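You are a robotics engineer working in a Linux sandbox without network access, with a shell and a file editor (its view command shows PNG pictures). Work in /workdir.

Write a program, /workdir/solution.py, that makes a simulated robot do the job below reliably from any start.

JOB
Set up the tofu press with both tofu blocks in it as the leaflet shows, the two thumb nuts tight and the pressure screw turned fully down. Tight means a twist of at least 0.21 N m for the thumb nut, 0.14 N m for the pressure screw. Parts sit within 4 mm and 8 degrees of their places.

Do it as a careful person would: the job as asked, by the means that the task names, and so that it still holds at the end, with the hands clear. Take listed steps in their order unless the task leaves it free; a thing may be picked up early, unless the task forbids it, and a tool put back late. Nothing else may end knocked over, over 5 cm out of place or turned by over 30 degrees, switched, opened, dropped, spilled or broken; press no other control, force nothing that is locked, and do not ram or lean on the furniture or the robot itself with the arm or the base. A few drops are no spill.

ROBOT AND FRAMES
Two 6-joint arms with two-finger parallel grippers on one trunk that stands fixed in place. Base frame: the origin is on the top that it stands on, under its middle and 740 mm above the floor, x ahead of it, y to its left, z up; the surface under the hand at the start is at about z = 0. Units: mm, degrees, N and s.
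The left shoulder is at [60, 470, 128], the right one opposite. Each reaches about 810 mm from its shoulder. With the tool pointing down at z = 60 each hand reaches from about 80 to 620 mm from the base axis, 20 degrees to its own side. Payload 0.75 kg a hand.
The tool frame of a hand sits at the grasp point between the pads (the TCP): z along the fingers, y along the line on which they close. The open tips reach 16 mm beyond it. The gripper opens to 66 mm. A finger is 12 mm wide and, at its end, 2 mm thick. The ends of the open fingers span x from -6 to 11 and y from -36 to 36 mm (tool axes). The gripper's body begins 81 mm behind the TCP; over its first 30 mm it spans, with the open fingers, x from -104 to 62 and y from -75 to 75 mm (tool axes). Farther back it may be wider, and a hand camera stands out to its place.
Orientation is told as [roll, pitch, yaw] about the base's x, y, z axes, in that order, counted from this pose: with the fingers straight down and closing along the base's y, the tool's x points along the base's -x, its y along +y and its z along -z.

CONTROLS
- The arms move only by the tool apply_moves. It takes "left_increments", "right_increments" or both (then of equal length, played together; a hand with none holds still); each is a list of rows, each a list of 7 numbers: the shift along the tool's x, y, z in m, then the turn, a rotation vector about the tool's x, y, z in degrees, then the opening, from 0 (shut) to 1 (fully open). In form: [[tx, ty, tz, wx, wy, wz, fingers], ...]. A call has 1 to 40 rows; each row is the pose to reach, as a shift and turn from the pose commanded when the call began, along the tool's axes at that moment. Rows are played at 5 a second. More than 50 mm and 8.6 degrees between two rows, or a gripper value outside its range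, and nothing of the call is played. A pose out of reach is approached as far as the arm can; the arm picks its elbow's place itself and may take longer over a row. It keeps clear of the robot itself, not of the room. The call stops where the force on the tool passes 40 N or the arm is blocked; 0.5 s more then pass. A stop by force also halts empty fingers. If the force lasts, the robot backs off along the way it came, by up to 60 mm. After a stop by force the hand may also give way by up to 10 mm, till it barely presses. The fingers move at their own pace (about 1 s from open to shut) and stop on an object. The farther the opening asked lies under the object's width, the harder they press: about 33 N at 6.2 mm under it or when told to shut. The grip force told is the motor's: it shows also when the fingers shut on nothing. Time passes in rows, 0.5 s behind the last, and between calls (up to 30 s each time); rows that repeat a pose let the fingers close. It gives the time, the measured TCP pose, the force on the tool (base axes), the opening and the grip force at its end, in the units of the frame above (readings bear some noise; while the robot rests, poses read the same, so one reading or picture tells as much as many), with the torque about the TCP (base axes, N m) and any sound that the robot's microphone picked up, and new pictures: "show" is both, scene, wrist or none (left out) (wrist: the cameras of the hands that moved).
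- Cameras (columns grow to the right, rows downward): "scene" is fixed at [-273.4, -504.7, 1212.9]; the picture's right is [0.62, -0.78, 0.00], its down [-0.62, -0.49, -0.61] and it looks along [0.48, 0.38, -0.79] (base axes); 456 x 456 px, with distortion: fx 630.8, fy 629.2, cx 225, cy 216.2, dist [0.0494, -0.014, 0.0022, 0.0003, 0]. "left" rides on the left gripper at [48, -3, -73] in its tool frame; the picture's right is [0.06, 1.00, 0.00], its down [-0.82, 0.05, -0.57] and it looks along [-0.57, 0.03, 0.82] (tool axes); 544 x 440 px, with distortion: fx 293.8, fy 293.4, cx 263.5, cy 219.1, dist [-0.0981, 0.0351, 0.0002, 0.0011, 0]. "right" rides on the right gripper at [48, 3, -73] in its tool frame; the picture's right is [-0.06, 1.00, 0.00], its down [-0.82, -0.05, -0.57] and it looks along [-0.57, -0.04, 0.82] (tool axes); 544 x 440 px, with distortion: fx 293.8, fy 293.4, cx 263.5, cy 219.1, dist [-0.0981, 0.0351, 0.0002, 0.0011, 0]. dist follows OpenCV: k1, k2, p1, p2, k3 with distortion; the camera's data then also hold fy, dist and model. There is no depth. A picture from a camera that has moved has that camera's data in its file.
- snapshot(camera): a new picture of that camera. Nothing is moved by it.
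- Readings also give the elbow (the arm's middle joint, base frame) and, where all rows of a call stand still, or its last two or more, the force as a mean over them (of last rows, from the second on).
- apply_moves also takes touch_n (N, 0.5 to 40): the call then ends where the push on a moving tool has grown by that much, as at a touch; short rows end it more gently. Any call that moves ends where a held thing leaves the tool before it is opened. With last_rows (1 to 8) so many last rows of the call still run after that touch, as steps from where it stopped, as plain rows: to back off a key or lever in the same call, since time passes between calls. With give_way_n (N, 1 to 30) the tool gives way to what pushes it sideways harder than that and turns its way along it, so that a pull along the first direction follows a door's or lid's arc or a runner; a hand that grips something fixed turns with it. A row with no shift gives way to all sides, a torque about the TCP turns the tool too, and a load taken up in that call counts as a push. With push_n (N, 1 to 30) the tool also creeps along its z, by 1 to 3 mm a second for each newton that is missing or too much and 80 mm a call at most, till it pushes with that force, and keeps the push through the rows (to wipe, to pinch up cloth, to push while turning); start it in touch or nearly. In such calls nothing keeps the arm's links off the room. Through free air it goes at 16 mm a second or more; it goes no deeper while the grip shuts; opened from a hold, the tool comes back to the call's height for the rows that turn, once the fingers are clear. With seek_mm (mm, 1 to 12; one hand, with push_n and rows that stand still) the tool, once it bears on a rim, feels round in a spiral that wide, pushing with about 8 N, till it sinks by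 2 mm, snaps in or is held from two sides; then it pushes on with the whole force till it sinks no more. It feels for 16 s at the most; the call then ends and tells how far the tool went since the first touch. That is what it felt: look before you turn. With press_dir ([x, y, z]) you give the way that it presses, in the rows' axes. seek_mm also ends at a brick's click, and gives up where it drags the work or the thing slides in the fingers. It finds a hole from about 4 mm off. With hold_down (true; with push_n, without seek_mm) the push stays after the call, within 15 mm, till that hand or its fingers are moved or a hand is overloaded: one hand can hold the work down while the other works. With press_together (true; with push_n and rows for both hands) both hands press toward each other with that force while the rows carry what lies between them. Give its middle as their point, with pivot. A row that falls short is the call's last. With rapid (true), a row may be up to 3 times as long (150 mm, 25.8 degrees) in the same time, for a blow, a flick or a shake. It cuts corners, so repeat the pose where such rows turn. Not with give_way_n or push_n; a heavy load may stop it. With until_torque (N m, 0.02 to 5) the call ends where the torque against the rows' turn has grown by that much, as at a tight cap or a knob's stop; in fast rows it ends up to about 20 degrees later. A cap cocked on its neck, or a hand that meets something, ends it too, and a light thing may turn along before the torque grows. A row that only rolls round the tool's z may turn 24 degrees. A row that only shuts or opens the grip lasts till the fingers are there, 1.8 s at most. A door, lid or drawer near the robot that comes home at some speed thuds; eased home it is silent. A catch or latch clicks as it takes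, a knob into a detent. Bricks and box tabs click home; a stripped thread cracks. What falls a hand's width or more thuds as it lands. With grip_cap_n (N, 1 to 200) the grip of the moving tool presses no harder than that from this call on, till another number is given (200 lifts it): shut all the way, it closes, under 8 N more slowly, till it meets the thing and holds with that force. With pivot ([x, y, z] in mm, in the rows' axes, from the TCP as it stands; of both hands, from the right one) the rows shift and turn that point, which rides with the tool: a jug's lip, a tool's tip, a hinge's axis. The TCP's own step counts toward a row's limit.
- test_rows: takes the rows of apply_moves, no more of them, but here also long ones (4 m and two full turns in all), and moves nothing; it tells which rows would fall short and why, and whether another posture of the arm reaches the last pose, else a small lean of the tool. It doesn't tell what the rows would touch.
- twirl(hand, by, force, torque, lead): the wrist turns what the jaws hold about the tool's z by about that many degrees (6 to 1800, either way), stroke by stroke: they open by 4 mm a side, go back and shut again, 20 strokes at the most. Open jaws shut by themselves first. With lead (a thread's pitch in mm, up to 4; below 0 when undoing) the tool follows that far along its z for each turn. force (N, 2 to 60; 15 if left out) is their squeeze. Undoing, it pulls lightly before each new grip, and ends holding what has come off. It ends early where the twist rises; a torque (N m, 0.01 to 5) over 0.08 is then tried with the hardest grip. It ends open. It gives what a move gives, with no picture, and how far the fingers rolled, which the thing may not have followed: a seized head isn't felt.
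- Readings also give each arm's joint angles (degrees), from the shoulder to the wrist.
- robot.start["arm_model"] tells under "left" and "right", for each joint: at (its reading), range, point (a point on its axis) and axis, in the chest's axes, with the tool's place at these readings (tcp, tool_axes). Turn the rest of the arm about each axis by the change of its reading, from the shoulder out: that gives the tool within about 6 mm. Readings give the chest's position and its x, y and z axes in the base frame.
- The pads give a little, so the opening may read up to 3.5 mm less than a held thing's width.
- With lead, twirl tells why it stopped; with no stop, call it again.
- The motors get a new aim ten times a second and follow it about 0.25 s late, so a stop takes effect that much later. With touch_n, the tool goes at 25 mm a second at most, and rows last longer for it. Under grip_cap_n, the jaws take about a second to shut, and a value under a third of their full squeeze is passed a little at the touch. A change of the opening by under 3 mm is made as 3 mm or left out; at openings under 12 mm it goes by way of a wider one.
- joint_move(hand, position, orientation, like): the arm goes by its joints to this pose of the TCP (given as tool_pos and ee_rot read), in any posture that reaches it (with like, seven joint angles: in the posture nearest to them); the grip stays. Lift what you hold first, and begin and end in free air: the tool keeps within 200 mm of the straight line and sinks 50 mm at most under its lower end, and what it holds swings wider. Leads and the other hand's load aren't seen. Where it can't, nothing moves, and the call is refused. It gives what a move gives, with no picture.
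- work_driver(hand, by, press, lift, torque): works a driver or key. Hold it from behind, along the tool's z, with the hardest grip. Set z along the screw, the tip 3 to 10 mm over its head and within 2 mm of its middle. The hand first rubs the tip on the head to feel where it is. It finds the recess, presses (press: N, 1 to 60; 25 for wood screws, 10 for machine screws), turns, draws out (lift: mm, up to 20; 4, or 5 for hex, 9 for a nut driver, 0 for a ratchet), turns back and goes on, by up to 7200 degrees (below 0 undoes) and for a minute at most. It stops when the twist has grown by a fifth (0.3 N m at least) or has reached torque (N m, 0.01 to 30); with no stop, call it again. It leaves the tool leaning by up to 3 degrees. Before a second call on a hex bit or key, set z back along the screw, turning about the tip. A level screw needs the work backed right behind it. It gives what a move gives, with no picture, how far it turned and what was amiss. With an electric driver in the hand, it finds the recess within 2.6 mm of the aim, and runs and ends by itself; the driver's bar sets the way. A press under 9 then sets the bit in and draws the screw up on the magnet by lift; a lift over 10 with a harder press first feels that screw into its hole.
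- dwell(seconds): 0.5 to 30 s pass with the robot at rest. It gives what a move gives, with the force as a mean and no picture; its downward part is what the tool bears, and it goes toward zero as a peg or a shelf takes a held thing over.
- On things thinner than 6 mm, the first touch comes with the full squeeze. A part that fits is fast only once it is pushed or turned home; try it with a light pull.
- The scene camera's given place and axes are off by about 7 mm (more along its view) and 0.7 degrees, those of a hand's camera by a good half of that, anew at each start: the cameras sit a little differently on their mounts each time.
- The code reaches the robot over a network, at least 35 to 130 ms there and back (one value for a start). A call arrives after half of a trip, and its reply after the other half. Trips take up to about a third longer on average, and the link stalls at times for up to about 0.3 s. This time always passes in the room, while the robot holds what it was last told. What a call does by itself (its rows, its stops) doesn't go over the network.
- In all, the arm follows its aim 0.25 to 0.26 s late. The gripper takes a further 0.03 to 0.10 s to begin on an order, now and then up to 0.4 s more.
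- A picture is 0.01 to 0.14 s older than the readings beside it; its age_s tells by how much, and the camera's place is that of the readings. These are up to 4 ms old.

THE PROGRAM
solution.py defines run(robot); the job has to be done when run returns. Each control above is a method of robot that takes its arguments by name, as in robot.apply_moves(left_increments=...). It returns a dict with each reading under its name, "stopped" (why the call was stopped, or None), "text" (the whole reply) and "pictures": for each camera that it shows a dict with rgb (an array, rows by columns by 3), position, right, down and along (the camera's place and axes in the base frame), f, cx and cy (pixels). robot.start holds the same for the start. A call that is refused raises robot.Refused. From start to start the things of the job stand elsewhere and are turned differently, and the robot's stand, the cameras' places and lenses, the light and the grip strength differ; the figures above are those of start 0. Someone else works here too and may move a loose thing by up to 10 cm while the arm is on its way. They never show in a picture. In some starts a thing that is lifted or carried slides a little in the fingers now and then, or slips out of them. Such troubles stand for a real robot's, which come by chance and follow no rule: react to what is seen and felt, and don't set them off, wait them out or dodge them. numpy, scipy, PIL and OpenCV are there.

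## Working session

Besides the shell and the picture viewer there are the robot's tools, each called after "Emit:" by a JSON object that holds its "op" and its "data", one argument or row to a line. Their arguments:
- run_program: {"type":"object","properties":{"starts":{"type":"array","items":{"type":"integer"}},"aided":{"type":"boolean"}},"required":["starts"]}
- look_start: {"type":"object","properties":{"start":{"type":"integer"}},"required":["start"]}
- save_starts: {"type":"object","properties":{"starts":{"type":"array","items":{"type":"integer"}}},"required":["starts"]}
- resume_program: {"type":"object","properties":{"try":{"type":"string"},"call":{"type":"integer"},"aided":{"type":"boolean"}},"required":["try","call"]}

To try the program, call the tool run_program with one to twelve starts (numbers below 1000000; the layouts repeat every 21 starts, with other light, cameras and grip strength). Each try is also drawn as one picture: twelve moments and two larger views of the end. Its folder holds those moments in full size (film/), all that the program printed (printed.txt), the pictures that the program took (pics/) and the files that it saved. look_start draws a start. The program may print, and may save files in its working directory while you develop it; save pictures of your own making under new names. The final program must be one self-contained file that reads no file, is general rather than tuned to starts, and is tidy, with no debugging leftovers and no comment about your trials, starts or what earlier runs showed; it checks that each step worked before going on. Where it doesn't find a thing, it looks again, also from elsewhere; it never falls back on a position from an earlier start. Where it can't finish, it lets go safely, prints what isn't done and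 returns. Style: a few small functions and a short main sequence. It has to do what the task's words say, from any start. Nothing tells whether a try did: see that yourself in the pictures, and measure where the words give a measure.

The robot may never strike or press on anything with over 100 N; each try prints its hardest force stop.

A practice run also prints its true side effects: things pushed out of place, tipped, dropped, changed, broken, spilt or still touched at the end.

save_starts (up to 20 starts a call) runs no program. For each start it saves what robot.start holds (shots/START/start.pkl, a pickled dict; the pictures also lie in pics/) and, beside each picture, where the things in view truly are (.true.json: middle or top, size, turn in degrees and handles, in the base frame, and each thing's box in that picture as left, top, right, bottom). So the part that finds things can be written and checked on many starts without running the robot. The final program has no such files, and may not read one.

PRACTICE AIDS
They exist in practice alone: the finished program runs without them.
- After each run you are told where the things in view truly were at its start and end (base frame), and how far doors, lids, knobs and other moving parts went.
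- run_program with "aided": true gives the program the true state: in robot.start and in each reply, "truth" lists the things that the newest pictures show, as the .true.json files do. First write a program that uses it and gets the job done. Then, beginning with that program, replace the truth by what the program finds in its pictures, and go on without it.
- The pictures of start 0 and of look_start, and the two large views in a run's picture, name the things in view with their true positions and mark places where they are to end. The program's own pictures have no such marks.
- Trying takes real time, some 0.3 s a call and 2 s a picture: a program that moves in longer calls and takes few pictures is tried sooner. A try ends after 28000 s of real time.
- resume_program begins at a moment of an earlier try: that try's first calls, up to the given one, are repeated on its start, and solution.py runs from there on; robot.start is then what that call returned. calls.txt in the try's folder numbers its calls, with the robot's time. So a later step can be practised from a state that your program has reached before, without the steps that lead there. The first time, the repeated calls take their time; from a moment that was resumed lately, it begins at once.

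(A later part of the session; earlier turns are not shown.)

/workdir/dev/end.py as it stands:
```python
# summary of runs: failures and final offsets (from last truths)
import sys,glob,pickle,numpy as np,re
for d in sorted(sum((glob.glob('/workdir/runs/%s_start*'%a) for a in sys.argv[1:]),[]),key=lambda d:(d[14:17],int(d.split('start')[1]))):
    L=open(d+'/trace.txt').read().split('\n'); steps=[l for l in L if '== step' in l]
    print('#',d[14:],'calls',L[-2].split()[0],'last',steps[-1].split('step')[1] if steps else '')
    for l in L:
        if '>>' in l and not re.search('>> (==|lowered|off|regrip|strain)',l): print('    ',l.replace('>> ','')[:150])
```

Emit:
{"op": "run_program", "data": {
  "starts": [223,244,222,227,229,230,231,233,237,239,242,246],
  "aided": true
}}

```text
start 223: the program ran to its end; ended at 1350 s after 978 calls; force stops 0; side effects: none; picture: runs/062_start223/film.png
truly, at the start (base frame, mm): tofu press base middle [251.0, -7.0, 71.0], turned 46.0 degrees; drip pan middle [200.0, 284.0, 14.0], turned -91.0 degrees; tofu mold middle [303.0, 283.0, 35.0], turned -91.0 degrees; tofu block middle [398.0, 326.0, 24.0], turned -91.0 degrees; tofu block middle [408.0, 247.0, 24.0], turned 50.0 degrees; pressing plate middle [213.0, -300.0, 19.0], turned -90.0 degrees; cross bar middle [283.0, -300.0, 12.0], turned -90.0 degrees; nylon washer middle [381.0, -230.0, 15.0], turned -90.0 degrees; nylon washer middle [381.0, -290.0, 15.0], turned -90.0 degrees; thumb nut middle [430.0, -211.0, 12.0], turned 94.0 degrees; thumb nut middle [433.0, -383.0, 12.0], turned 66.0 degrees; pressure screw middle [113.0, -168.0, 20.0], turned 159.0 degrees; blue prep tray middle [295.0, 273.0, 6.0], turned -91.0 degrees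; beige prep tray middle [316.0, -300.0, 15.0], turned -90.0 degrees; tofu press leaflet middle [586.0, 0.0, 133.0], turned -90.0 degrees; napkin middle [272.0, 514.0, 17.0], its own corners [[213.0, 577.0, 1.0], [194.0, 437.0, 1.0], [351.0, 448.0, 1.0], [334.0, 594.0, 1.0]], 25% lying open
truly, at the end (base frame, mm): tofu press base middle [225.0, -26.0, 71.0], turned -8.0 degrees; drip pan middle [225.0, -27.0, 32.0], turned -8.0 degrees; tofu mold middle [226.0, -27.0, 57.0], turned -8.0 degrees; tofu block middle [201.0, -23.0, 54.0], turned -8.0 degrees; tofu block middle [252.0, -31.0, 54.0], turned -8.0 degrees; pressing plate middle [226.0, -27.0, 89.0], turned -8.0 degrees; cross bar middle [226.0, -26.0, 120.0], turned 172.0 degrees; nylon washer middle [134.0, -14.0, 130.0], turned -33.0 degrees; nylon washer middle [316.0, -38.0, 130.0], turned -5.0 degrees; thumb nut middle [316.0, -39.0, 140.0], turned 176.0 degrees; thumb nut middle [134.0, -14.0, 140.0], turned 143.0 degrees; pressure screw middle [226.0, -26.0, 133.0], turned 123.0 degrees; napkin middle [272.0, 514.0, 17.0], its own corners [[213.0, 577.0, 1.0], [194.0, 437.0, 1.0], [351.0, 448.0, 1.0], [334.0, 594.0, 1.0]], 25% lying open; beige prep tray middle [316.0, -300.0, 15.0], turned -90.0 degrees; blue prep tray middle [295.0, 273.0, 6.0], turned -91.0 degrees; chopstick cup middle [286.0, 798.0, 50.0], turned -90.0 degrees
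last step 11 pressure screw calls 978

start 244: the program ran to its end; ended at 1353 s after 936 calls; force stops 0; side effects: none; picture: runs/062_start244/film.png
truly, at the start (base frame, mm): tofu press base middle [251.0, -7.0, 71.0], turned 46.0 degrees; drip pan middle [200.0, 284.0, 14.0], turned -91.0 degrees; tofu mold middle [303.0, 283.0, 35.0], turned -91.0 degrees; tofu block middle [399.0, 326.0, 24.0], turned -91.0 degrees; tofu block middle [408.0, 247.0, 24.0], turned 50.0 degrees; pressing plate middle [213.0, -300.0, 19.0], turned -90.0 degrees; cross bar middle [283.0, -300.0, 12.0], turned -90.0 degrees; nylon washer middle [381.0, -230.0, 15.0], turned -90.0 degrees; nylon washer middle [381.0, -290.0, 15.0], turned -90.0 degrees; thumb nut middle [430.0, -211.0, 12.0], turned 94.0 degrees; thumb nut middle [433.0, -383.0, 12.0], turned 66.0 degrees; pressure screw middle [113.0, -168.0, 20.0], turned 159.0 degrees; beige prep tray middle [316.0, -300.0, 15.0], turned -90.0 degrees; blue prep tray middle [295.0, 273.0, 6.0], turned -91.0 degrees; tofu press leaflet middle [586.0, 0.0, 133.0], turned -90.0 degrees; napkin middle [272.0, 514.0, 17.0], its own corners [[213.0, 577.0, 1.0], [194.0, 437.0, 1.0], [351.0, 448.0, 1.0], [334.0, 594.0, 1.0]], 25% lying open
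truly, at the end (base frame, mm): tofu press base middle [230.0, -29.0, 71.0], turned -5.0 degrees; drip pan middle [230.0, -30.0, 32.0], turned -5.0 degrees; tofu mold middle [230.0, -30.0, 57.0], turned -5.0 degrees; tofu block middle [204.0, -27.0, 54.0], turned -5.0 degrees; tofu block middle [256.0, -32.0, 54.0], turned -5.0 degrees; pressing plate middle [231.0, -30.0, 89.0], turned -5.0 degrees; cross bar middle [231.0, -29.0, 120.0], turned 175.0 degrees; thumb nut middle [322.0, -37.0, 140.0], turned 108.0 degrees; thumb nut middle [139.0, -21.0, 140.0], turned 146.0 degrees; pressure screw middle [231.0, -29.0, 133.0], turned 121.0 degrees; napkin middle [272.0, 514.0, 17.0], its own corners [[213.0, 577.0, 1.0], [194.0, 437.0, 1.0], [351.0, 448.0, 1.0], [334.0, 594.0, 1.0]], 25% lying open; beige prep tray middle [316.0, -300.0, 15.0], turned -90.0 degrees; blue prep tray middle [295.0, 273.0, 6.0], turned -91.0 degrees; chopstick cup middle [286.0, 798.0, 50.0], turned -90.0 degrees
last step 11 pressure screw calls 936

start 222: the program ran to its end; ended at 1486 s after 931 calls; force stops 0; side effects: none; picture: runs/062_start222/film.png
truly, at the start (base frame, mm): tofu press base middle [315.0, 93.0, 71.0], turned -58.0 degrees; drip pan middle [261.0, 399.0, 14.0], turned -89.0 degrees; tofu mold middle [364.0, 401.0, 35.0], turned -89.0 degrees; tofu block middle [471.0, 412.0, 24.0], turned -53.0 degrees; tofu block middle [395.0, 306.0, 24.0], turned -87.0 degrees; pressing plate middle [259.0, -215.0, 19.0], turned -89.0 degrees; cross bar middle [329.0, -214.0, 12.0], turned -89.0 degrees; nylon washer middle [426.0, -143.0, 15.0], turned -89.0 degrees; thumb nut middle [482.0, -166.0, 12.0], turned -27.0 degrees; thumb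 nut middle [484.0, -241.0, 12.0], turned -36.0 degrees; pressure screw middle [483.0, -95.0, 24.0], turned 172.0 degrees; beige prep tray middle [362.0, -214.0, 15.0], turned -89.0 degrees; blue prep tray middle [356.0, 391.0, 6.0], turned -89.0 degrees; tofu press leaflet middle [641.0, 139.0, 133.0], turned -90.0 degrees
truly, at the end (base frame, mm): tofu press base middle [226.0, -28.0, 71.0], turned -8.0 degrees; drip pan middle [226.0, -28.0, 32.0], turned 172.0 degrees; tofu mold middle [227.0, -28.0, 57.0], turned -8.0 degrees; tofu block middle [253.0, -31.0, 54.0], turned 173.0 degrees; tofu block middle [200.0, -24.0, 54.0], turned -8.0 degrees; pressing plate middle [227.0, -27.0, 89.0], turned -8.0 degrees; cross bar middle [226.0, -28.0, 120.0], turned 172.0 degrees; nylon washer middle [317.0, -40.0, 130.0], turned 9.0 degrees; nylon washer middle [136.0, -16.0, 130.0], turned -22.0 degrees; thumb nut middle [318.0, -40.0, 140.0], turned -50.0 degrees; thumb nut middle [135.0, -16.0, 140.0], turned -154.0 degrees; pressure screw middle [226.0, -28.0, 133.0], turned -84.0 degrees; blue prep tray middle [356.0, 391.0, 6.0], turned -89.0 degrees; napkin middle [322.0, 614.0, 17.0], its own corners [[263.0, 677.0, 1.0], [244.0, 537.0, 1.0], [401.0, 548.0, 1.0], [384.0, 694.0, 1.0]], 25% lying open; beige prep tray middle [363.0, -226.0, 15.0], turned -88.0 degrees
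last step 11 pressure screw calls 931

start 227: the program ran to its end; ended at 1319 s after 882 calls; force stops 0; side effects: none; picture: runs/062_start227/film.png
truly, at the start (base frame, mm): tofu press base middle [349.0, 15.0, 71.0], turned -136.0 degrees; drip pan middle [252.0, 301.0, 14.0], turned -88.0 degrees; tofu mold middle [355.0, 305.0, 35.0], turned -88.0 degrees; tofu block middle [452.0, 315.0, 24.0], turned 168.0 degrees; tofu block middle [446.0, 227.0, 24.0], turned -28.0 degrees; pressing plate middle [261.0, -291.0, 19.0], turned -92.0 degrees; cross bar middle [331.0, -293.0, 12.0], turned -92.0 degrees; nylon washer middle [431.0, -227.0, 15.0], turned -92.0 degrees; nylon washer middle [429.0, -287.0, 15.0], turned -92.0 degrees; thumb nut middle [490.0, -206.0, 12.0], turned -11.0 degrees; thumb nut middle [482.0, -289.0, 12.0], turned -92.0 degrees; pressure screw middle [495.0, -349.0, 24.0], turned -20.0 degrees; beige prep tray middle [364.0, -294.0, 15.0], turned -92.0 degrees; blue prep tray middle [348.0, 295.0, 6.0], turned -88.0 degrees; tofu press leaflet middle [636.0, 0.0, 133.0], turned -90.0 degrees
truly, at the end (base frame, mm): tofu press base middle [238.0, -32.0, 71.0], turned 173.0 degrees; drip pan middle [238.0, -33.0, 32.0], turned -7.0 degrees; tofu mold middle [239.0, -32.0, 57.0], turned -6.0 degrees; tofu block middle [265.0, -35.0, 54.0], turned -6.0 degrees; tofu block middle [214.0, -29.0, 54.0], turned -6.0 degrees; pressing plate middle [238.0, -32.0, 89.0], turned -6.0 degrees; cross bar middle [238.0, -31.0, 120.0], turned 173.0 degrees; thumb nut middle [329.0, -43.0, 140.0], turned -115.0 degrees; thumb nut middle [146.0, -21.0, 140.0], turned 27.0 degrees; pressure screw middle [238.0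, -31.0, 133.0], turned -96.0 degrees; napkin middle [322.0, 514.0, 17.0], its own corners [[263.0, 577.0, 1.0], [244.0, 437.0, 1.0], [401.0, 448.0, 1.0], [384.0, 594.0, 1.0]], 25% lying open; blue prep tray middle [348.0, 295.0, 6.0], turned -88.0 degrees; beige prep tray middle [364.0, -294.0, 15.0], turned -92.0 degrees; bamboo peg middle [247.0, 775.0, 52.0], turned -90.0 degrees; bamboo peg middle [203.0, 775.0, 52.0], turned -90.0 degrees; bamboo peg middle [159.0, 775.0, 52.0], turned -90.0 degrees
last step 11 pressure screw calls 882

start 229: the program ran to its end; ended at 1283 s after 893 calls; force stops 0; side effects: none; picture: runs/062_start229/film.png
truly, at the start (base frame, mm): tofu press base middle [334.0, -3.0, 71.0], turned -89.0 degrees; drip pan middle [249.0, 301.0, 14.0], turned -91.0 degrees; tofu mold middle [352.0, 299.0, 35.0], turned -91.0 degrees; tofu block middle [466.0, 351.0, 24.0], turned 163.0 degrees; tofu block middle [446.0, 238.0, 24.0], turned -88.0 degrees; pressing plate middle [253.0, -248.0, 19.0], turned -82.0 degrees; cross bar middle [335.0, -300.0, 12.0], turned -90.0 degrees; nylon washer middle [433.0, -230.0, 15.0], turned -90.0 degrees; nylon washer middle [433.0, -290.0, 15.0], turned -90.0 degrees; thumb nut middle [486.0, -230.0, 12.0], turned -90.0 degrees; thumb nut middle [389.0, -265.0, 12.0], turned 68.0 degrees; pressure screw middle [283.0, -367.0, 24.0], turned 89.0 degrees; beige prep tray middle [368.0, -300.0, 15.0], turned -90.0 degrees; blue prep tray middle [344.0, 289.0, 6.0], turned -91.0 degrees; tofu press leaflet middle [644.0, 30.0, 133.0], turned -88.0 degrees
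truly, at the end (base frame, mm): tofu press base middle [249.0, -22.0, 71.0], turned -8.0 degrees; drip pan middle [249.0, -22.0, 32.0], turned -8.0 degrees; tofu mold middle [249.0, -22.0, 57.0], turned -9.0 degrees; tofu block middle [224.0, -18.0, 54.0], turned 171.0 degrees; tofu block middle [275.0, -25.0, 54.0], turned 171.0 degrees; pressing plate middle [249.0, -22.0, 89.0], turned -9.0 degrees; cross bar middle [249.0, -21.0, 120.0], turned 172.0 degrees; thumb nut middle [158.0, -9.0, 140.0], turned -132.0 degrees; thumb nut middle [340.0, -35.0, 140.0], turned 115.0 degrees; pressure screw middle [249.0, -21.0, 133.0], turned -142.0 degrees; napkin middle [322.0, 514.0, 17.0], its own corners [[263.0, 577.0, 1.0], [244.0, 437.0, 1.0], [401.0, 448.0, 1.0], [384.0, 594.0, 1.0]], 25% lying open; blue prep tray middle [344.0, 289.0, 6.0], turned -91.0 degrees; beige prep tray middle [369.0, -304.0, 15.0], turned -89.0 degrees
last step 11 pressure screw calls 893

start 230: the program ran to its end; ended at 1417 s after 919 calls; force stops 0; side effects: none; picture: runs/062_start230/film.png
truly, at the start (base frame, mm): tofu press base middle [300.0, 27.0, 71.0], turned 106.0 degrees; drip pan middle [271.0, 310.0, 14.0], turned -90.0 degrees; tofu mold middle [374.0, 310.0, 35.0], turned -90.0 degrees; tofu block middle [455.0, 339.0, 24.0], turned 23.0 degrees; tofu block middle [469.0, 265.0, 24.0], turned -90.0 degrees; pressing plate middle [256.0, -295.0, 19.0], turned -93.0 degrees; cross bar middle [326.0, -299.0, 12.0], turned -93.0 degrees; nylon washer middle [428.0, -235.0, 15.0], turned -93.0 degrees; nylon washer middle [424.0, -294.0, 15.0], turned -93.0 degrees; thumb nut middle [237.0, -200.0, 12.0], turned 33.0 degrees; thumb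 nut middle [236.0, -395.0, 12.0], turned 126.0 degrees; pressure screw middle [386.0, -393.0, 24.0], turned -52.0 degrees; beige prep tray middle [359.0, -301.0, 15.0], turned -93.0 degrees; blue prep tray middle [366.0, 300.0, 6.0], turned -90.0 degrees; tofu press leaflet middle [636.0, 0.0, 133.0], turned -90.0 degrees; napkin middle [322.0, 514.0, 17.0], its own corners [[263.0, 577.0, 1.0], [244.0, 437.0, 1.0], [401.0, 448.0, 1.0], [384.0, 594.0, 1.0]], 25% lying open
truly, at the end (base frame, mm): tofu press base middle [240.0, -26.0, 71.0], turned 170.0 degrees; drip pan middle [239.0, -26.0, 32.0], turned -10.0 degrees; tofu mold middle [239.0, -26.0, 57.0], turned -10.0 degrees; tofu block middle [265.0, -30.0, 54.0], turned -10.0 degrees; tofu block middle [213.0, -21.0, 54.0], turned -10.0 degrees; pressing plate middle [239.0, -25.0, 89.0], turned -10.0 degrees; cross bar middle [240.0, -25.0, 120.0], turned 170.0 degrees; thumb nut middle [330.0, -42.0, 140.0], turned 44.0 degrees; thumb nut middle [149.0, -10.0, 140.0], turned 176.0 degrees; pressure screw middle [240.0, -25.0, 133.0], turned -139.0 degrees; napkin middle [322.0, 514.0, 17.0], its own corners [[263.0, 577.0, 1.0], [244.0, 437.0, 1.0], [401.0, 448.0, 1.0], [384.0, 594.0, 1.0]], 25% lying open; blue prep tray middle [366.0, 300.0, 6.0], turned -90.0 degrees; beige prep tray middle [359.0, -301.0, 15.0], turned -93.0 degrees; chopstick cup middle [336.0, 798.0, 50.0], turned -90.0 degrees
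last step 11 pressure screw calls 919

start 231: the program ran to its end; ended at 1218 s after 847 calls; force stops 0; side effects: none; picture: runs/062_start231/film.png
truly, at the start (base frame, mm): tofu press base middle [290.0, 47.0, 71.0], turned -14.0 degrees; drip pan middle [257.0, 359.0, 14.0], turned 81.0 degrees; tofu mold middle [366.0, 327.0, 35.0], turned -90.0 degrees; tofu block middle [461.0, 372.0, 24.0], turned -90.0 degrees; tofu block middle [471.0, 295.0, 24.0], turned -139.0 degrees; pressing plate middle [263.0, -250.0, 19.0], turned -90.0 degrees; cross bar middle [333.0, -250.0, 12.0], turned -90.0 degrees; nylon washer middle [431.0, -180.0, 15.0], turned -90.0 degrees; nylon washer middle [431.0, -240.0, 15.0], turned -90.0 degrees; thumb nut middle [497.0, -170.0, 12.0], turned 57.0 degrees; thumb nut middle [385.0, -218.0, 12.0], turned 11.0 degrees; pressure screw middle [513.0, -337.0, 24.0], turned 29.0 degrees; beige prep tray middle [366.0, -250.0, 15.0], turned -90.0 degrees; blue prep tray middle [358.0, 317.0, 6.0], turned -90.0 degrees; tofu press leaflet middle [641.0, -15.0, 133.0], turned -91.0 degrees
truly, at the end (base frame, mm): tofu press base middle [244.0, -23.0, 71.0], turned -8.0 degrees; drip pan middle [244.0, -24.0, 32.0], turned -8.0 degrees; tofu mold middle [244.0, -24.0, 57.0], turned -8.0 degrees; tofu block middle [268.0, -29.0, 54.0], turned 172.0 degrees; tofu block middle [219.0, -21.0, 54.0], turned -8.0 degrees; pressing plate middle [243.0, -24.0, 89.0], turned -8.0 degrees; cross bar middle [244.0, -23.0, 120.0], turned 172.0 degrees; nylon washer middle [154.0, -10.0, 130.0], turned -26.0 degrees; thumb nut middle [153.0, -10.0, 140.0], turned 25.0 degrees; thumb nut middle [335.0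, -36.0, 140.0], turned 54.0 degrees; pressure screw middle [244.0, -23.0, 133.0], turned 163.0 degrees; napkin middle [322.0, 564.0, 17.0], its own corners [[263.0, 627.0, 1.0], [244.0, 487.0, 1.0], [401.0, 498.0, 1.0], [384.0, 644.0, 1.0]], 25% lying open; blue prep tray middle [358.0, 317.0, 6.0], turned -90.0 degrees; beige prep tray middle [366.0, -250.0, 15.0], turned -90.0 degrees
last step 11 pressure screw calls 847

start 233: the program ran to its end; ended at 727 s after 581 calls; force stops 0; side effects: none; picture: runs/062_start233/film.png
truly, at the start (base frame, mm): tofu press base middle [315.0, -2.0, 71.0], turned -175.0 degrees; drip pan middle [248.0, 300.0, 14.0], turned -82.0 degrees; tofu mold middle [360.0, 274.0, 35.0], turned 103.0 degrees; tofu block middle [419.0, 397.0, 24.0], turned 7.0 degrees; tofu block middle [450.0, 283.0, 24.0], turned -82.0 degrees; pressing plate middle [258.0, -239.0, 19.0], turned -93.0 degrees; cross bar middle [328.0, -242.0, 12.0], turned -93.0 degrees; nylon washer middle [429.0, -177.0, 15.0], turned -93.0 degrees; nylon washer middle [426.0, -237.0, 15.0], turned -93.0 degrees; thumb nut middle [417.0, -348.0, 12.0], turned -172.0 degrees; thumb nut middle [479.0, -240.0, 12.0], turned -93.0 degrees; pressure screw middle [472.0, -305.0, 24.0], turned -136.0 degrees; beige prep tray middle [361.0, -244.0, 15.0], turned -93.0 degrees; blue prep tray middle [343.0, 303.0, 6.0], turned -82.0 degrees; tofu press leaflet middle [649.0, 92.0, 133.0], turned -90.0 degrees
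truly, at the end (base frame, mm): tofu press base middle [245.0, -14.0, 71.0], turned 178.0 degrees; drip pan middle [245.0, -13.0, 32.0], turned -1.0 degrees; tofu mold middle [246.0, -15.0, 57.0], turned 179.0 degrees; tofu block middle [219.0, -14.0, 54.0], turned -1.0 degrees; tofu block middle [272.0, -17.0, 58.0], turned -179.0 degrees; pressing plate middle [244.0, -15.0, 96.0], turned -1.0 degrees; cross bar middle [328.0, -242.0, 12.0], turned -93.0 degrees; nylon washer middle [429.0, -177.0, 15.0], turned -93.0 degrees; nylon washer middle [426.0, -237.0, 15.0], turned -93.0 degrees; thumb nut middle [417.0, -348.0, 12.0], turned -172.0 degrees; thumb nut middle [479.0, -240.0, 12.0], turned -93.0 degrees; pressure screw middle [474.0, -307.0, 24.0], turned -48.0 degrees; napkin middle [322.0, 564.0, 17.0], its own corners [[263.0, 627.0, 1.0], [244.0, 487.0, 1.0], [401.0, 498.0, 1.0], [384.0, 644.0, 1.0]], 25% lying open; blue prep tray middle [343.0, 303.0, 6.0], turned -82.0 degrees; beige prep tray middle [361.0, -244.0, 15.0], turned -93.0 degrees
last step 5 pressing plate calls 581

start 237: the program ran to its end; ended at 1378 s after 878 calls; force stops 0; side effects: none; picture: runs/062_start237/film.png
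truly, at the start (base frame, mm): tofu press base middle [330.0, -4.0, 71.0], turned -20.0 degrees; drip pan middle [271.0, 360.0, 14.0], turned -90.0 degrees; tofu mold middle [374.0, 360.0, 35.0], turned -90.0 degrees; tofu block middle [455.0, 370.0, 24.0], turned 9.0 degrees; tofu block middle [476.0, 277.0, 24.0], turned -105.0 degrees; pressing plate middle [258.0, -254.0, 19.0], turned -87.0 degrees; cross bar middle [328.0, -251.0, 12.0], turned -87.0 degrees; nylon washer middle [423.0, -177.0, 15.0], turned -87.0 degrees; nylon washer middle [425.0, -237.0, 15.0], turned -87.0 degrees; thumb nut middle [475.0, -175.0, 12.0], turned -87.0 degrees; thumb nut middle [469.0, -254.0, 12.0], turned 92.0 degrees; pressure screw middle [563.0, -227.0, 14.0], turned 137.0 degrees; beige prep tray middle [361.0, -250.0, 15.0], turned -87.0 degrees; blue prep tray middle [366.0, 350.0, 6.0], turned -90.0 degrees; tofu press leaflet middle [636.0, 63.0, 133.0], turned -90.0 degrees
truly, at the end (base frame, mm): tofu press base middle [242.0, -21.0, 71.0], turned -9.0 degrees; drip pan middle [241.0, -21.0, 32.0], turned -9.0 degrees; tofu mold middle [241.0, -22.0, 57.0], turned -8.0 degrees; tofu block middle [216.0, -18.0, 54.0], turned 171.0 degrees; tofu block middle [268.0, -25.0, 54.0], turned 172.0 degrees; pressing plate middle [240.0, -22.0, 89.0], turned -8.0 degrees; cross bar middle [242.0, -21.0, 120.0], turned 171.0 degrees; thumb nut middle [151.0, -7.0, 140.0], turned 176.0 degrees; thumb nut middle [333.0, -34.0, 140.0], turned 52.0 degrees; pressure screw middle [242.0, -21.0, 133.0], turned 151.0 degrees; blue prep tray middle [366.0, 350.0, 6.0], turned -90.0 degrees; napkin middle [322.0, 564.0, 17.0], its own corners [[263.0, 627.0, 1.0], [244.0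, 487.0, 1.0], [401.0, 498.0, 1.0], [384.0, 644.0, 1.0]], 25% lying open; beige prep tray middle [361.0, -250.0, 15.0], turned -87.0 degrees
last step 11 pressure screw calls 878

start 239: the program ran to its end; ended at 1208 s after 807 calls; force stops 0; side effects: none; picture: runs/062_start239/film.png
truly, at the start (base frame, mm): tofu press base middle [341.0, 9.0, 71.0], turned -36.0 degrees; drip pan middle [246.0, 295.0, 14.0], turned -87.0 degrees; tofu mold middle [348.0, 300.0, 35.0], turned -87.0 degrees; tofu block middle [441.0, 349.0, 24.0], turned -87.0 degrees; tofu block middle [445.0, 260.0, 24.0], turned -87.0 degrees; pressing plate middle [264.0, -259.0, 19.0], turned -120.0 degrees; cross bar middle [357.0, -308.0, 12.0], turned 85.0 degrees; nylon washer middle [424.0, -236.0, 15.0], turned -96.0 degrees; nylon washer middle [417.0, -296.0, 15.0], turned -96.0 degrees; thumb nut middle [476.0, -242.0, 12.0], turned -96.0 degrees; thumb nut middle [463.0, -398.0, 12.0], turned 111.0 degrees; pressure screw middle [262.0, -381.0, 24.0], turned -106.0 degrees; blue prep tray middle [341.0, 290.0, 6.0], turned -87.0 degrees; beige prep tray middle [352.0, -299.0, 15.0], turned -96.0 degrees; tofu press leaflet middle [644.0, -20.0, 133.0], turned -90.0 degrees
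truly, at the end (base frame, mm): tofu press base middle [228.0, -26.0, 71.0], turned -3.0 degrees; drip pan middle [227.0, -26.0, 32.0], turned -3.0 degrees; tofu mold middle [228.0, -24.0, 57.0], turned -4.0 degrees; tofu block middle [201.0, -22.0, 54.0], turned -3.0 degrees; tofu block middle [255.0, -27.0, 54.0], turned 176.0 degrees; pressing plate middle [227.0, -24.0, 89.0], turned -4.0 degrees; cross bar middle [229.0, -25.0, 120.0], turned -3.0 degrees; nylon washer middle [137.0, -21.0, 130.0], turned -28.0 degrees; nylon washer middle [320.0, -31.0, 130.0], turned -7.0 degrees; thumb nut middle [320.0, -31.0, 140.0], turned -121.0 degrees; thumb nut middle [136.0, -20.0, 140.0], turned -173.0 degrees; pressure screw middle [229.0, -25.0, 133.0], turned -134.0 degrees; napkin middle [322.0, 514.0, 17.0], its own corners [[263.0, 577.0, 1.0], [244.0, 437.0, 1.0], [401.0, 448.0, 1.0], [384.0, 594.0, 1.0]], 25% lying open; blue prep tray middle [341.0, 290.0, 6.0], turned -87.0 degrees; beige prep tray middle [352.0, -299.0, 15.0], turned -96.0 degrees; bamboo peg middle [247.0, 775.0, 52.0], turned -90.0 degrees
last step 11 pressure screw calls 807

start 242: the program ran to its end; ended at 1405 s after 931 calls; force stops 0; side effects: none; picture: runs/062_start242/film.png
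truly, at the start (base frame, mm): tofu press base middle [341.0, -15.0, 71.0], turned -40.0 degrees; drip pan middle [261.0, 309.0, 14.0], turned -94.0 degrees; tofu mold middle [364.0, 302.0, 35.0], turned -94.0 degrees; tofu block middle [481.0, 349.0, 24.0], turned 179.0 degrees; tofu block middle [455.0, 250.0, 24.0], turned -94.0 degrees; pressing plate middle [263.0, -300.0, 19.0], turned -90.0 degrees; cross bar middle [343.0, -293.0, 12.0], turned -88.0 degrees; nylon washer middle [431.0, -230.0, 15.0], turned -90.0 degrees; nylon washer middle [431.0, -290.0, 15.0], turned -90.0 degrees; thumb nut middle [230.0, -392.0, 12.0], turned -138.0 degrees; thumb nut middle [494.0, -400.0, 12.0], turned -51.0 degrees; pressure screw middle [404.0, -358.0, 33.0], turned -124.0 degrees; beige prep tray middle [366.0, -300.0, 15.0], turned -90.0 degrees; blue prep tray middle [355.0, 292.0, 6.0], turned -94.0 degrees; tofu press leaflet middle [643.0, -32.0, 133.0], turned -89.0 degrees
truly, at the end (base frame, mm): tofu press base middle [230.0, -25.0, 71.0], turned -8.0 degrees; drip pan middle [229.0, -26.0, 32.0], turned -8.0 degrees; tofu mold middle [230.0, -25.0, 57.0], turned -7.0 degrees; tofu block middle [256.0, -28.0, 54.0], turned 173.0 degrees; tofu block middle [204.0, -22.0, 54.0], turned -7.0 degrees; pressing plate middle [231.0, -25.0, 89.0], turned -7.0 degrees; cross bar middle [230.0, -25.0, 120.0], turned 172.0 degrees; thumb nut middle [139.0, -13.0, 140.0], turned -93.0 degrees; thumb nut middle [321.0, -38.0, 140.0], turned 0.0 degrees; pressure screw middle [230.0, -25.0, 133.0], turned -100.0 degrees; napkin middle [322.0, 514.0, 17.0], its own corners [[263.0, 577.0, 1.0], [244.0, 437.0, 1.0], [401.0, 448.0, 1.0], [384.0, 594.0, 1.0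]], 25% lying open; blue prep tray middle [355.0, 292.0, 6.0], turned -94.0 degrees; beige prep tray middle [366.0, -300.0, 15.0], turned -90.0 degrees; bamboo peg middle [247.0, 775.0, 52.0], turned -90.0 degrees; bamboo peg middle [203.0, 775.0, 52.0], turned -90.0 degrees
last step 11 pressure screw calls 931

start 246: the program ran to its end; ended at 1164 s after 824 calls; force stops 0; side effects: none; picture: runs/062_start246/film.png
truly, at the start (base frame, mm): tofu press base middle [312.0, 59.0, 71.0], turned -17.0 degrees; drip pan middle [221.0, 310.0, 14.0], turned -90.0 degrees; tofu mold middle [337.0, 274.0, 35.0], turned 89.0 degrees; tofu block middle [419.0, 355.0, 24.0], turned -90.0 degrees; tofu block middle [419.0, 265.0, 24.0], turned -90.0 degrees; pressing plate middle [213.0, -300.0, 19.0], turned -90.0 degrees; cross bar middle [283.0, -300.0, 12.0], turned -90.0 degrees; nylon washer middle [381.0, -230.0, 15.0], turned -90.0 degrees; nylon washer middle [381.0, -290.0, 15.0], turned -90.0 degrees; thumb nut middle [445.0, -211.0, 12.0], turned -116.0 degrees; thumb nut middle [442.0, -383.0, 12.0], turned 92.0 degrees; pressure screw middle [166.0, -201.0, 24.0], turned 143.0 degrees; beige prep tray middle [316.0, -300.0, 15.0], turned -90.0 degrees; tofu press leaflet middle [586.0, 0.0, 133.0], turned -90.0 degrees; blue prep tray middle [316.0, 300.0, 6.0], turned -90.0 degrees
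truly, at the end (base frame, mm): tofu press base middle [242.0, -23.0, 71.0], turned -7.0 degrees; drip pan middle [242.0, -23.0, 32.0], turned -7.0 degrees; tofu mold middle [242.0, -22.0, 57.0], turned 173.0 degrees; tofu block middle [267.0, -26.0, 54.0], turned 173.0 degrees; tofu block middle [216.0, -17.0, 54.0], turned -7.0 degrees; pressing plate middle [242.0, -23.0, 89.0], turned -7.0 degrees; cross bar middle [242.0, -22.0, 120.0], turned 173.0 degrees; thumb nut middle [150.0, -11.0, 140.0], turned -127.0 degrees; thumb nut middle [333.0, -34.0, 140.0], turned 142.0 degrees; pressure screw middle [242.0, -22.0, 133.0], turned -144.0 degrees; napkin middle [272.0, 514.0, 17.0], its own corners [[213.0, 577.0, 1.0], [194.0, 437.0, 1.0], [351.0, 448.0, 1.0], [334.0, 594.0, 1.0]], 25% lying open; blue prep tray middle [316.0, 300.0, 6.0], turned -90.0 degrees; beige prep tray middle [316.0, -300.0, 15.0], turned -90.0 degrees; bamboo peg middle [197.0, 775.0, 52.0], turned -90.0 degrees; chopstick cup middle [286.0, 798.0, 50.0], turned -90.0 degrees
last step 11 pressure screw calls 824
```

```bash
cd /workdir && python3 dev/end.py 062 | grep -v "has borne"
```

```text
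# 062_start222 calls 931 last  11 pressure screw
     725 pressure screw: the pressure screw is nowhere to be seen
     739 pressure screw: the pressure screw is nowhere to be seen
# 062_start223 calls 978 last  11 pressure screw
     143 drip pan: the drip pan is no longer there
# 062_start227 calls 882 last  11 pressure screw
# 062_start229 calls 893 last  11 pressure screw
     151 mold: the mold does not sit right
# 062_start230 calls 919 last  11 pressure screw
     72 drip pan: the drip pan is no longer there
# 062_start231 calls 847 last  11 pressure screw
# 062_start233 calls 581 last  5 pressing plate
     296 pressing plate: the pressing plate does not sit right
     348 pressing plate: the pressing plate does not sit right
     391 pressing plate: the pressing plate does not sit right
     434 pressing plate: the pressing plate does not sit right
     484 pressing plate: the pressing plate does not sit right
     528 pressing plate: the pressing plate does not sit right
     571 pressing plate: the pressing plate does not sit right
# 062_start237 calls 878 last  11 pressure screw
     115 first tofu block: the left arm was stopped: stopped in row 6 (left hand): the held thing left the tool; the commanded pose is now the measured one
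     677 pressure screw: the pressure screw is no longer there
# 062_start239 calls 807 last  11 pressure screw
# 062_start242 calls 931 last  11 pressure screw
     204 second tofu block: the left arm was stopped: stopped in row 5 (left hand): the held thing left the tool; the commanded pose is now the measured on
# 062_start244 calls 936 last  11 pressure screw
     188 second tofu block: the left arm was stopped: stopped in row 5 (left hand): the held thing left the tool; the commanded pose is now the measured on
     212 second tofu block: the left arm was stopped: stopped in row 5 (left hand): the held thing left the tool; the commanded pose is now the measured on
     236 second tofu block: the left arm was stopped: stopped in row 5 (left hand): the held thing left the tool; the commanded pose is now the measured on
# 062_start246 calls 824 last  11 pressure screw
```

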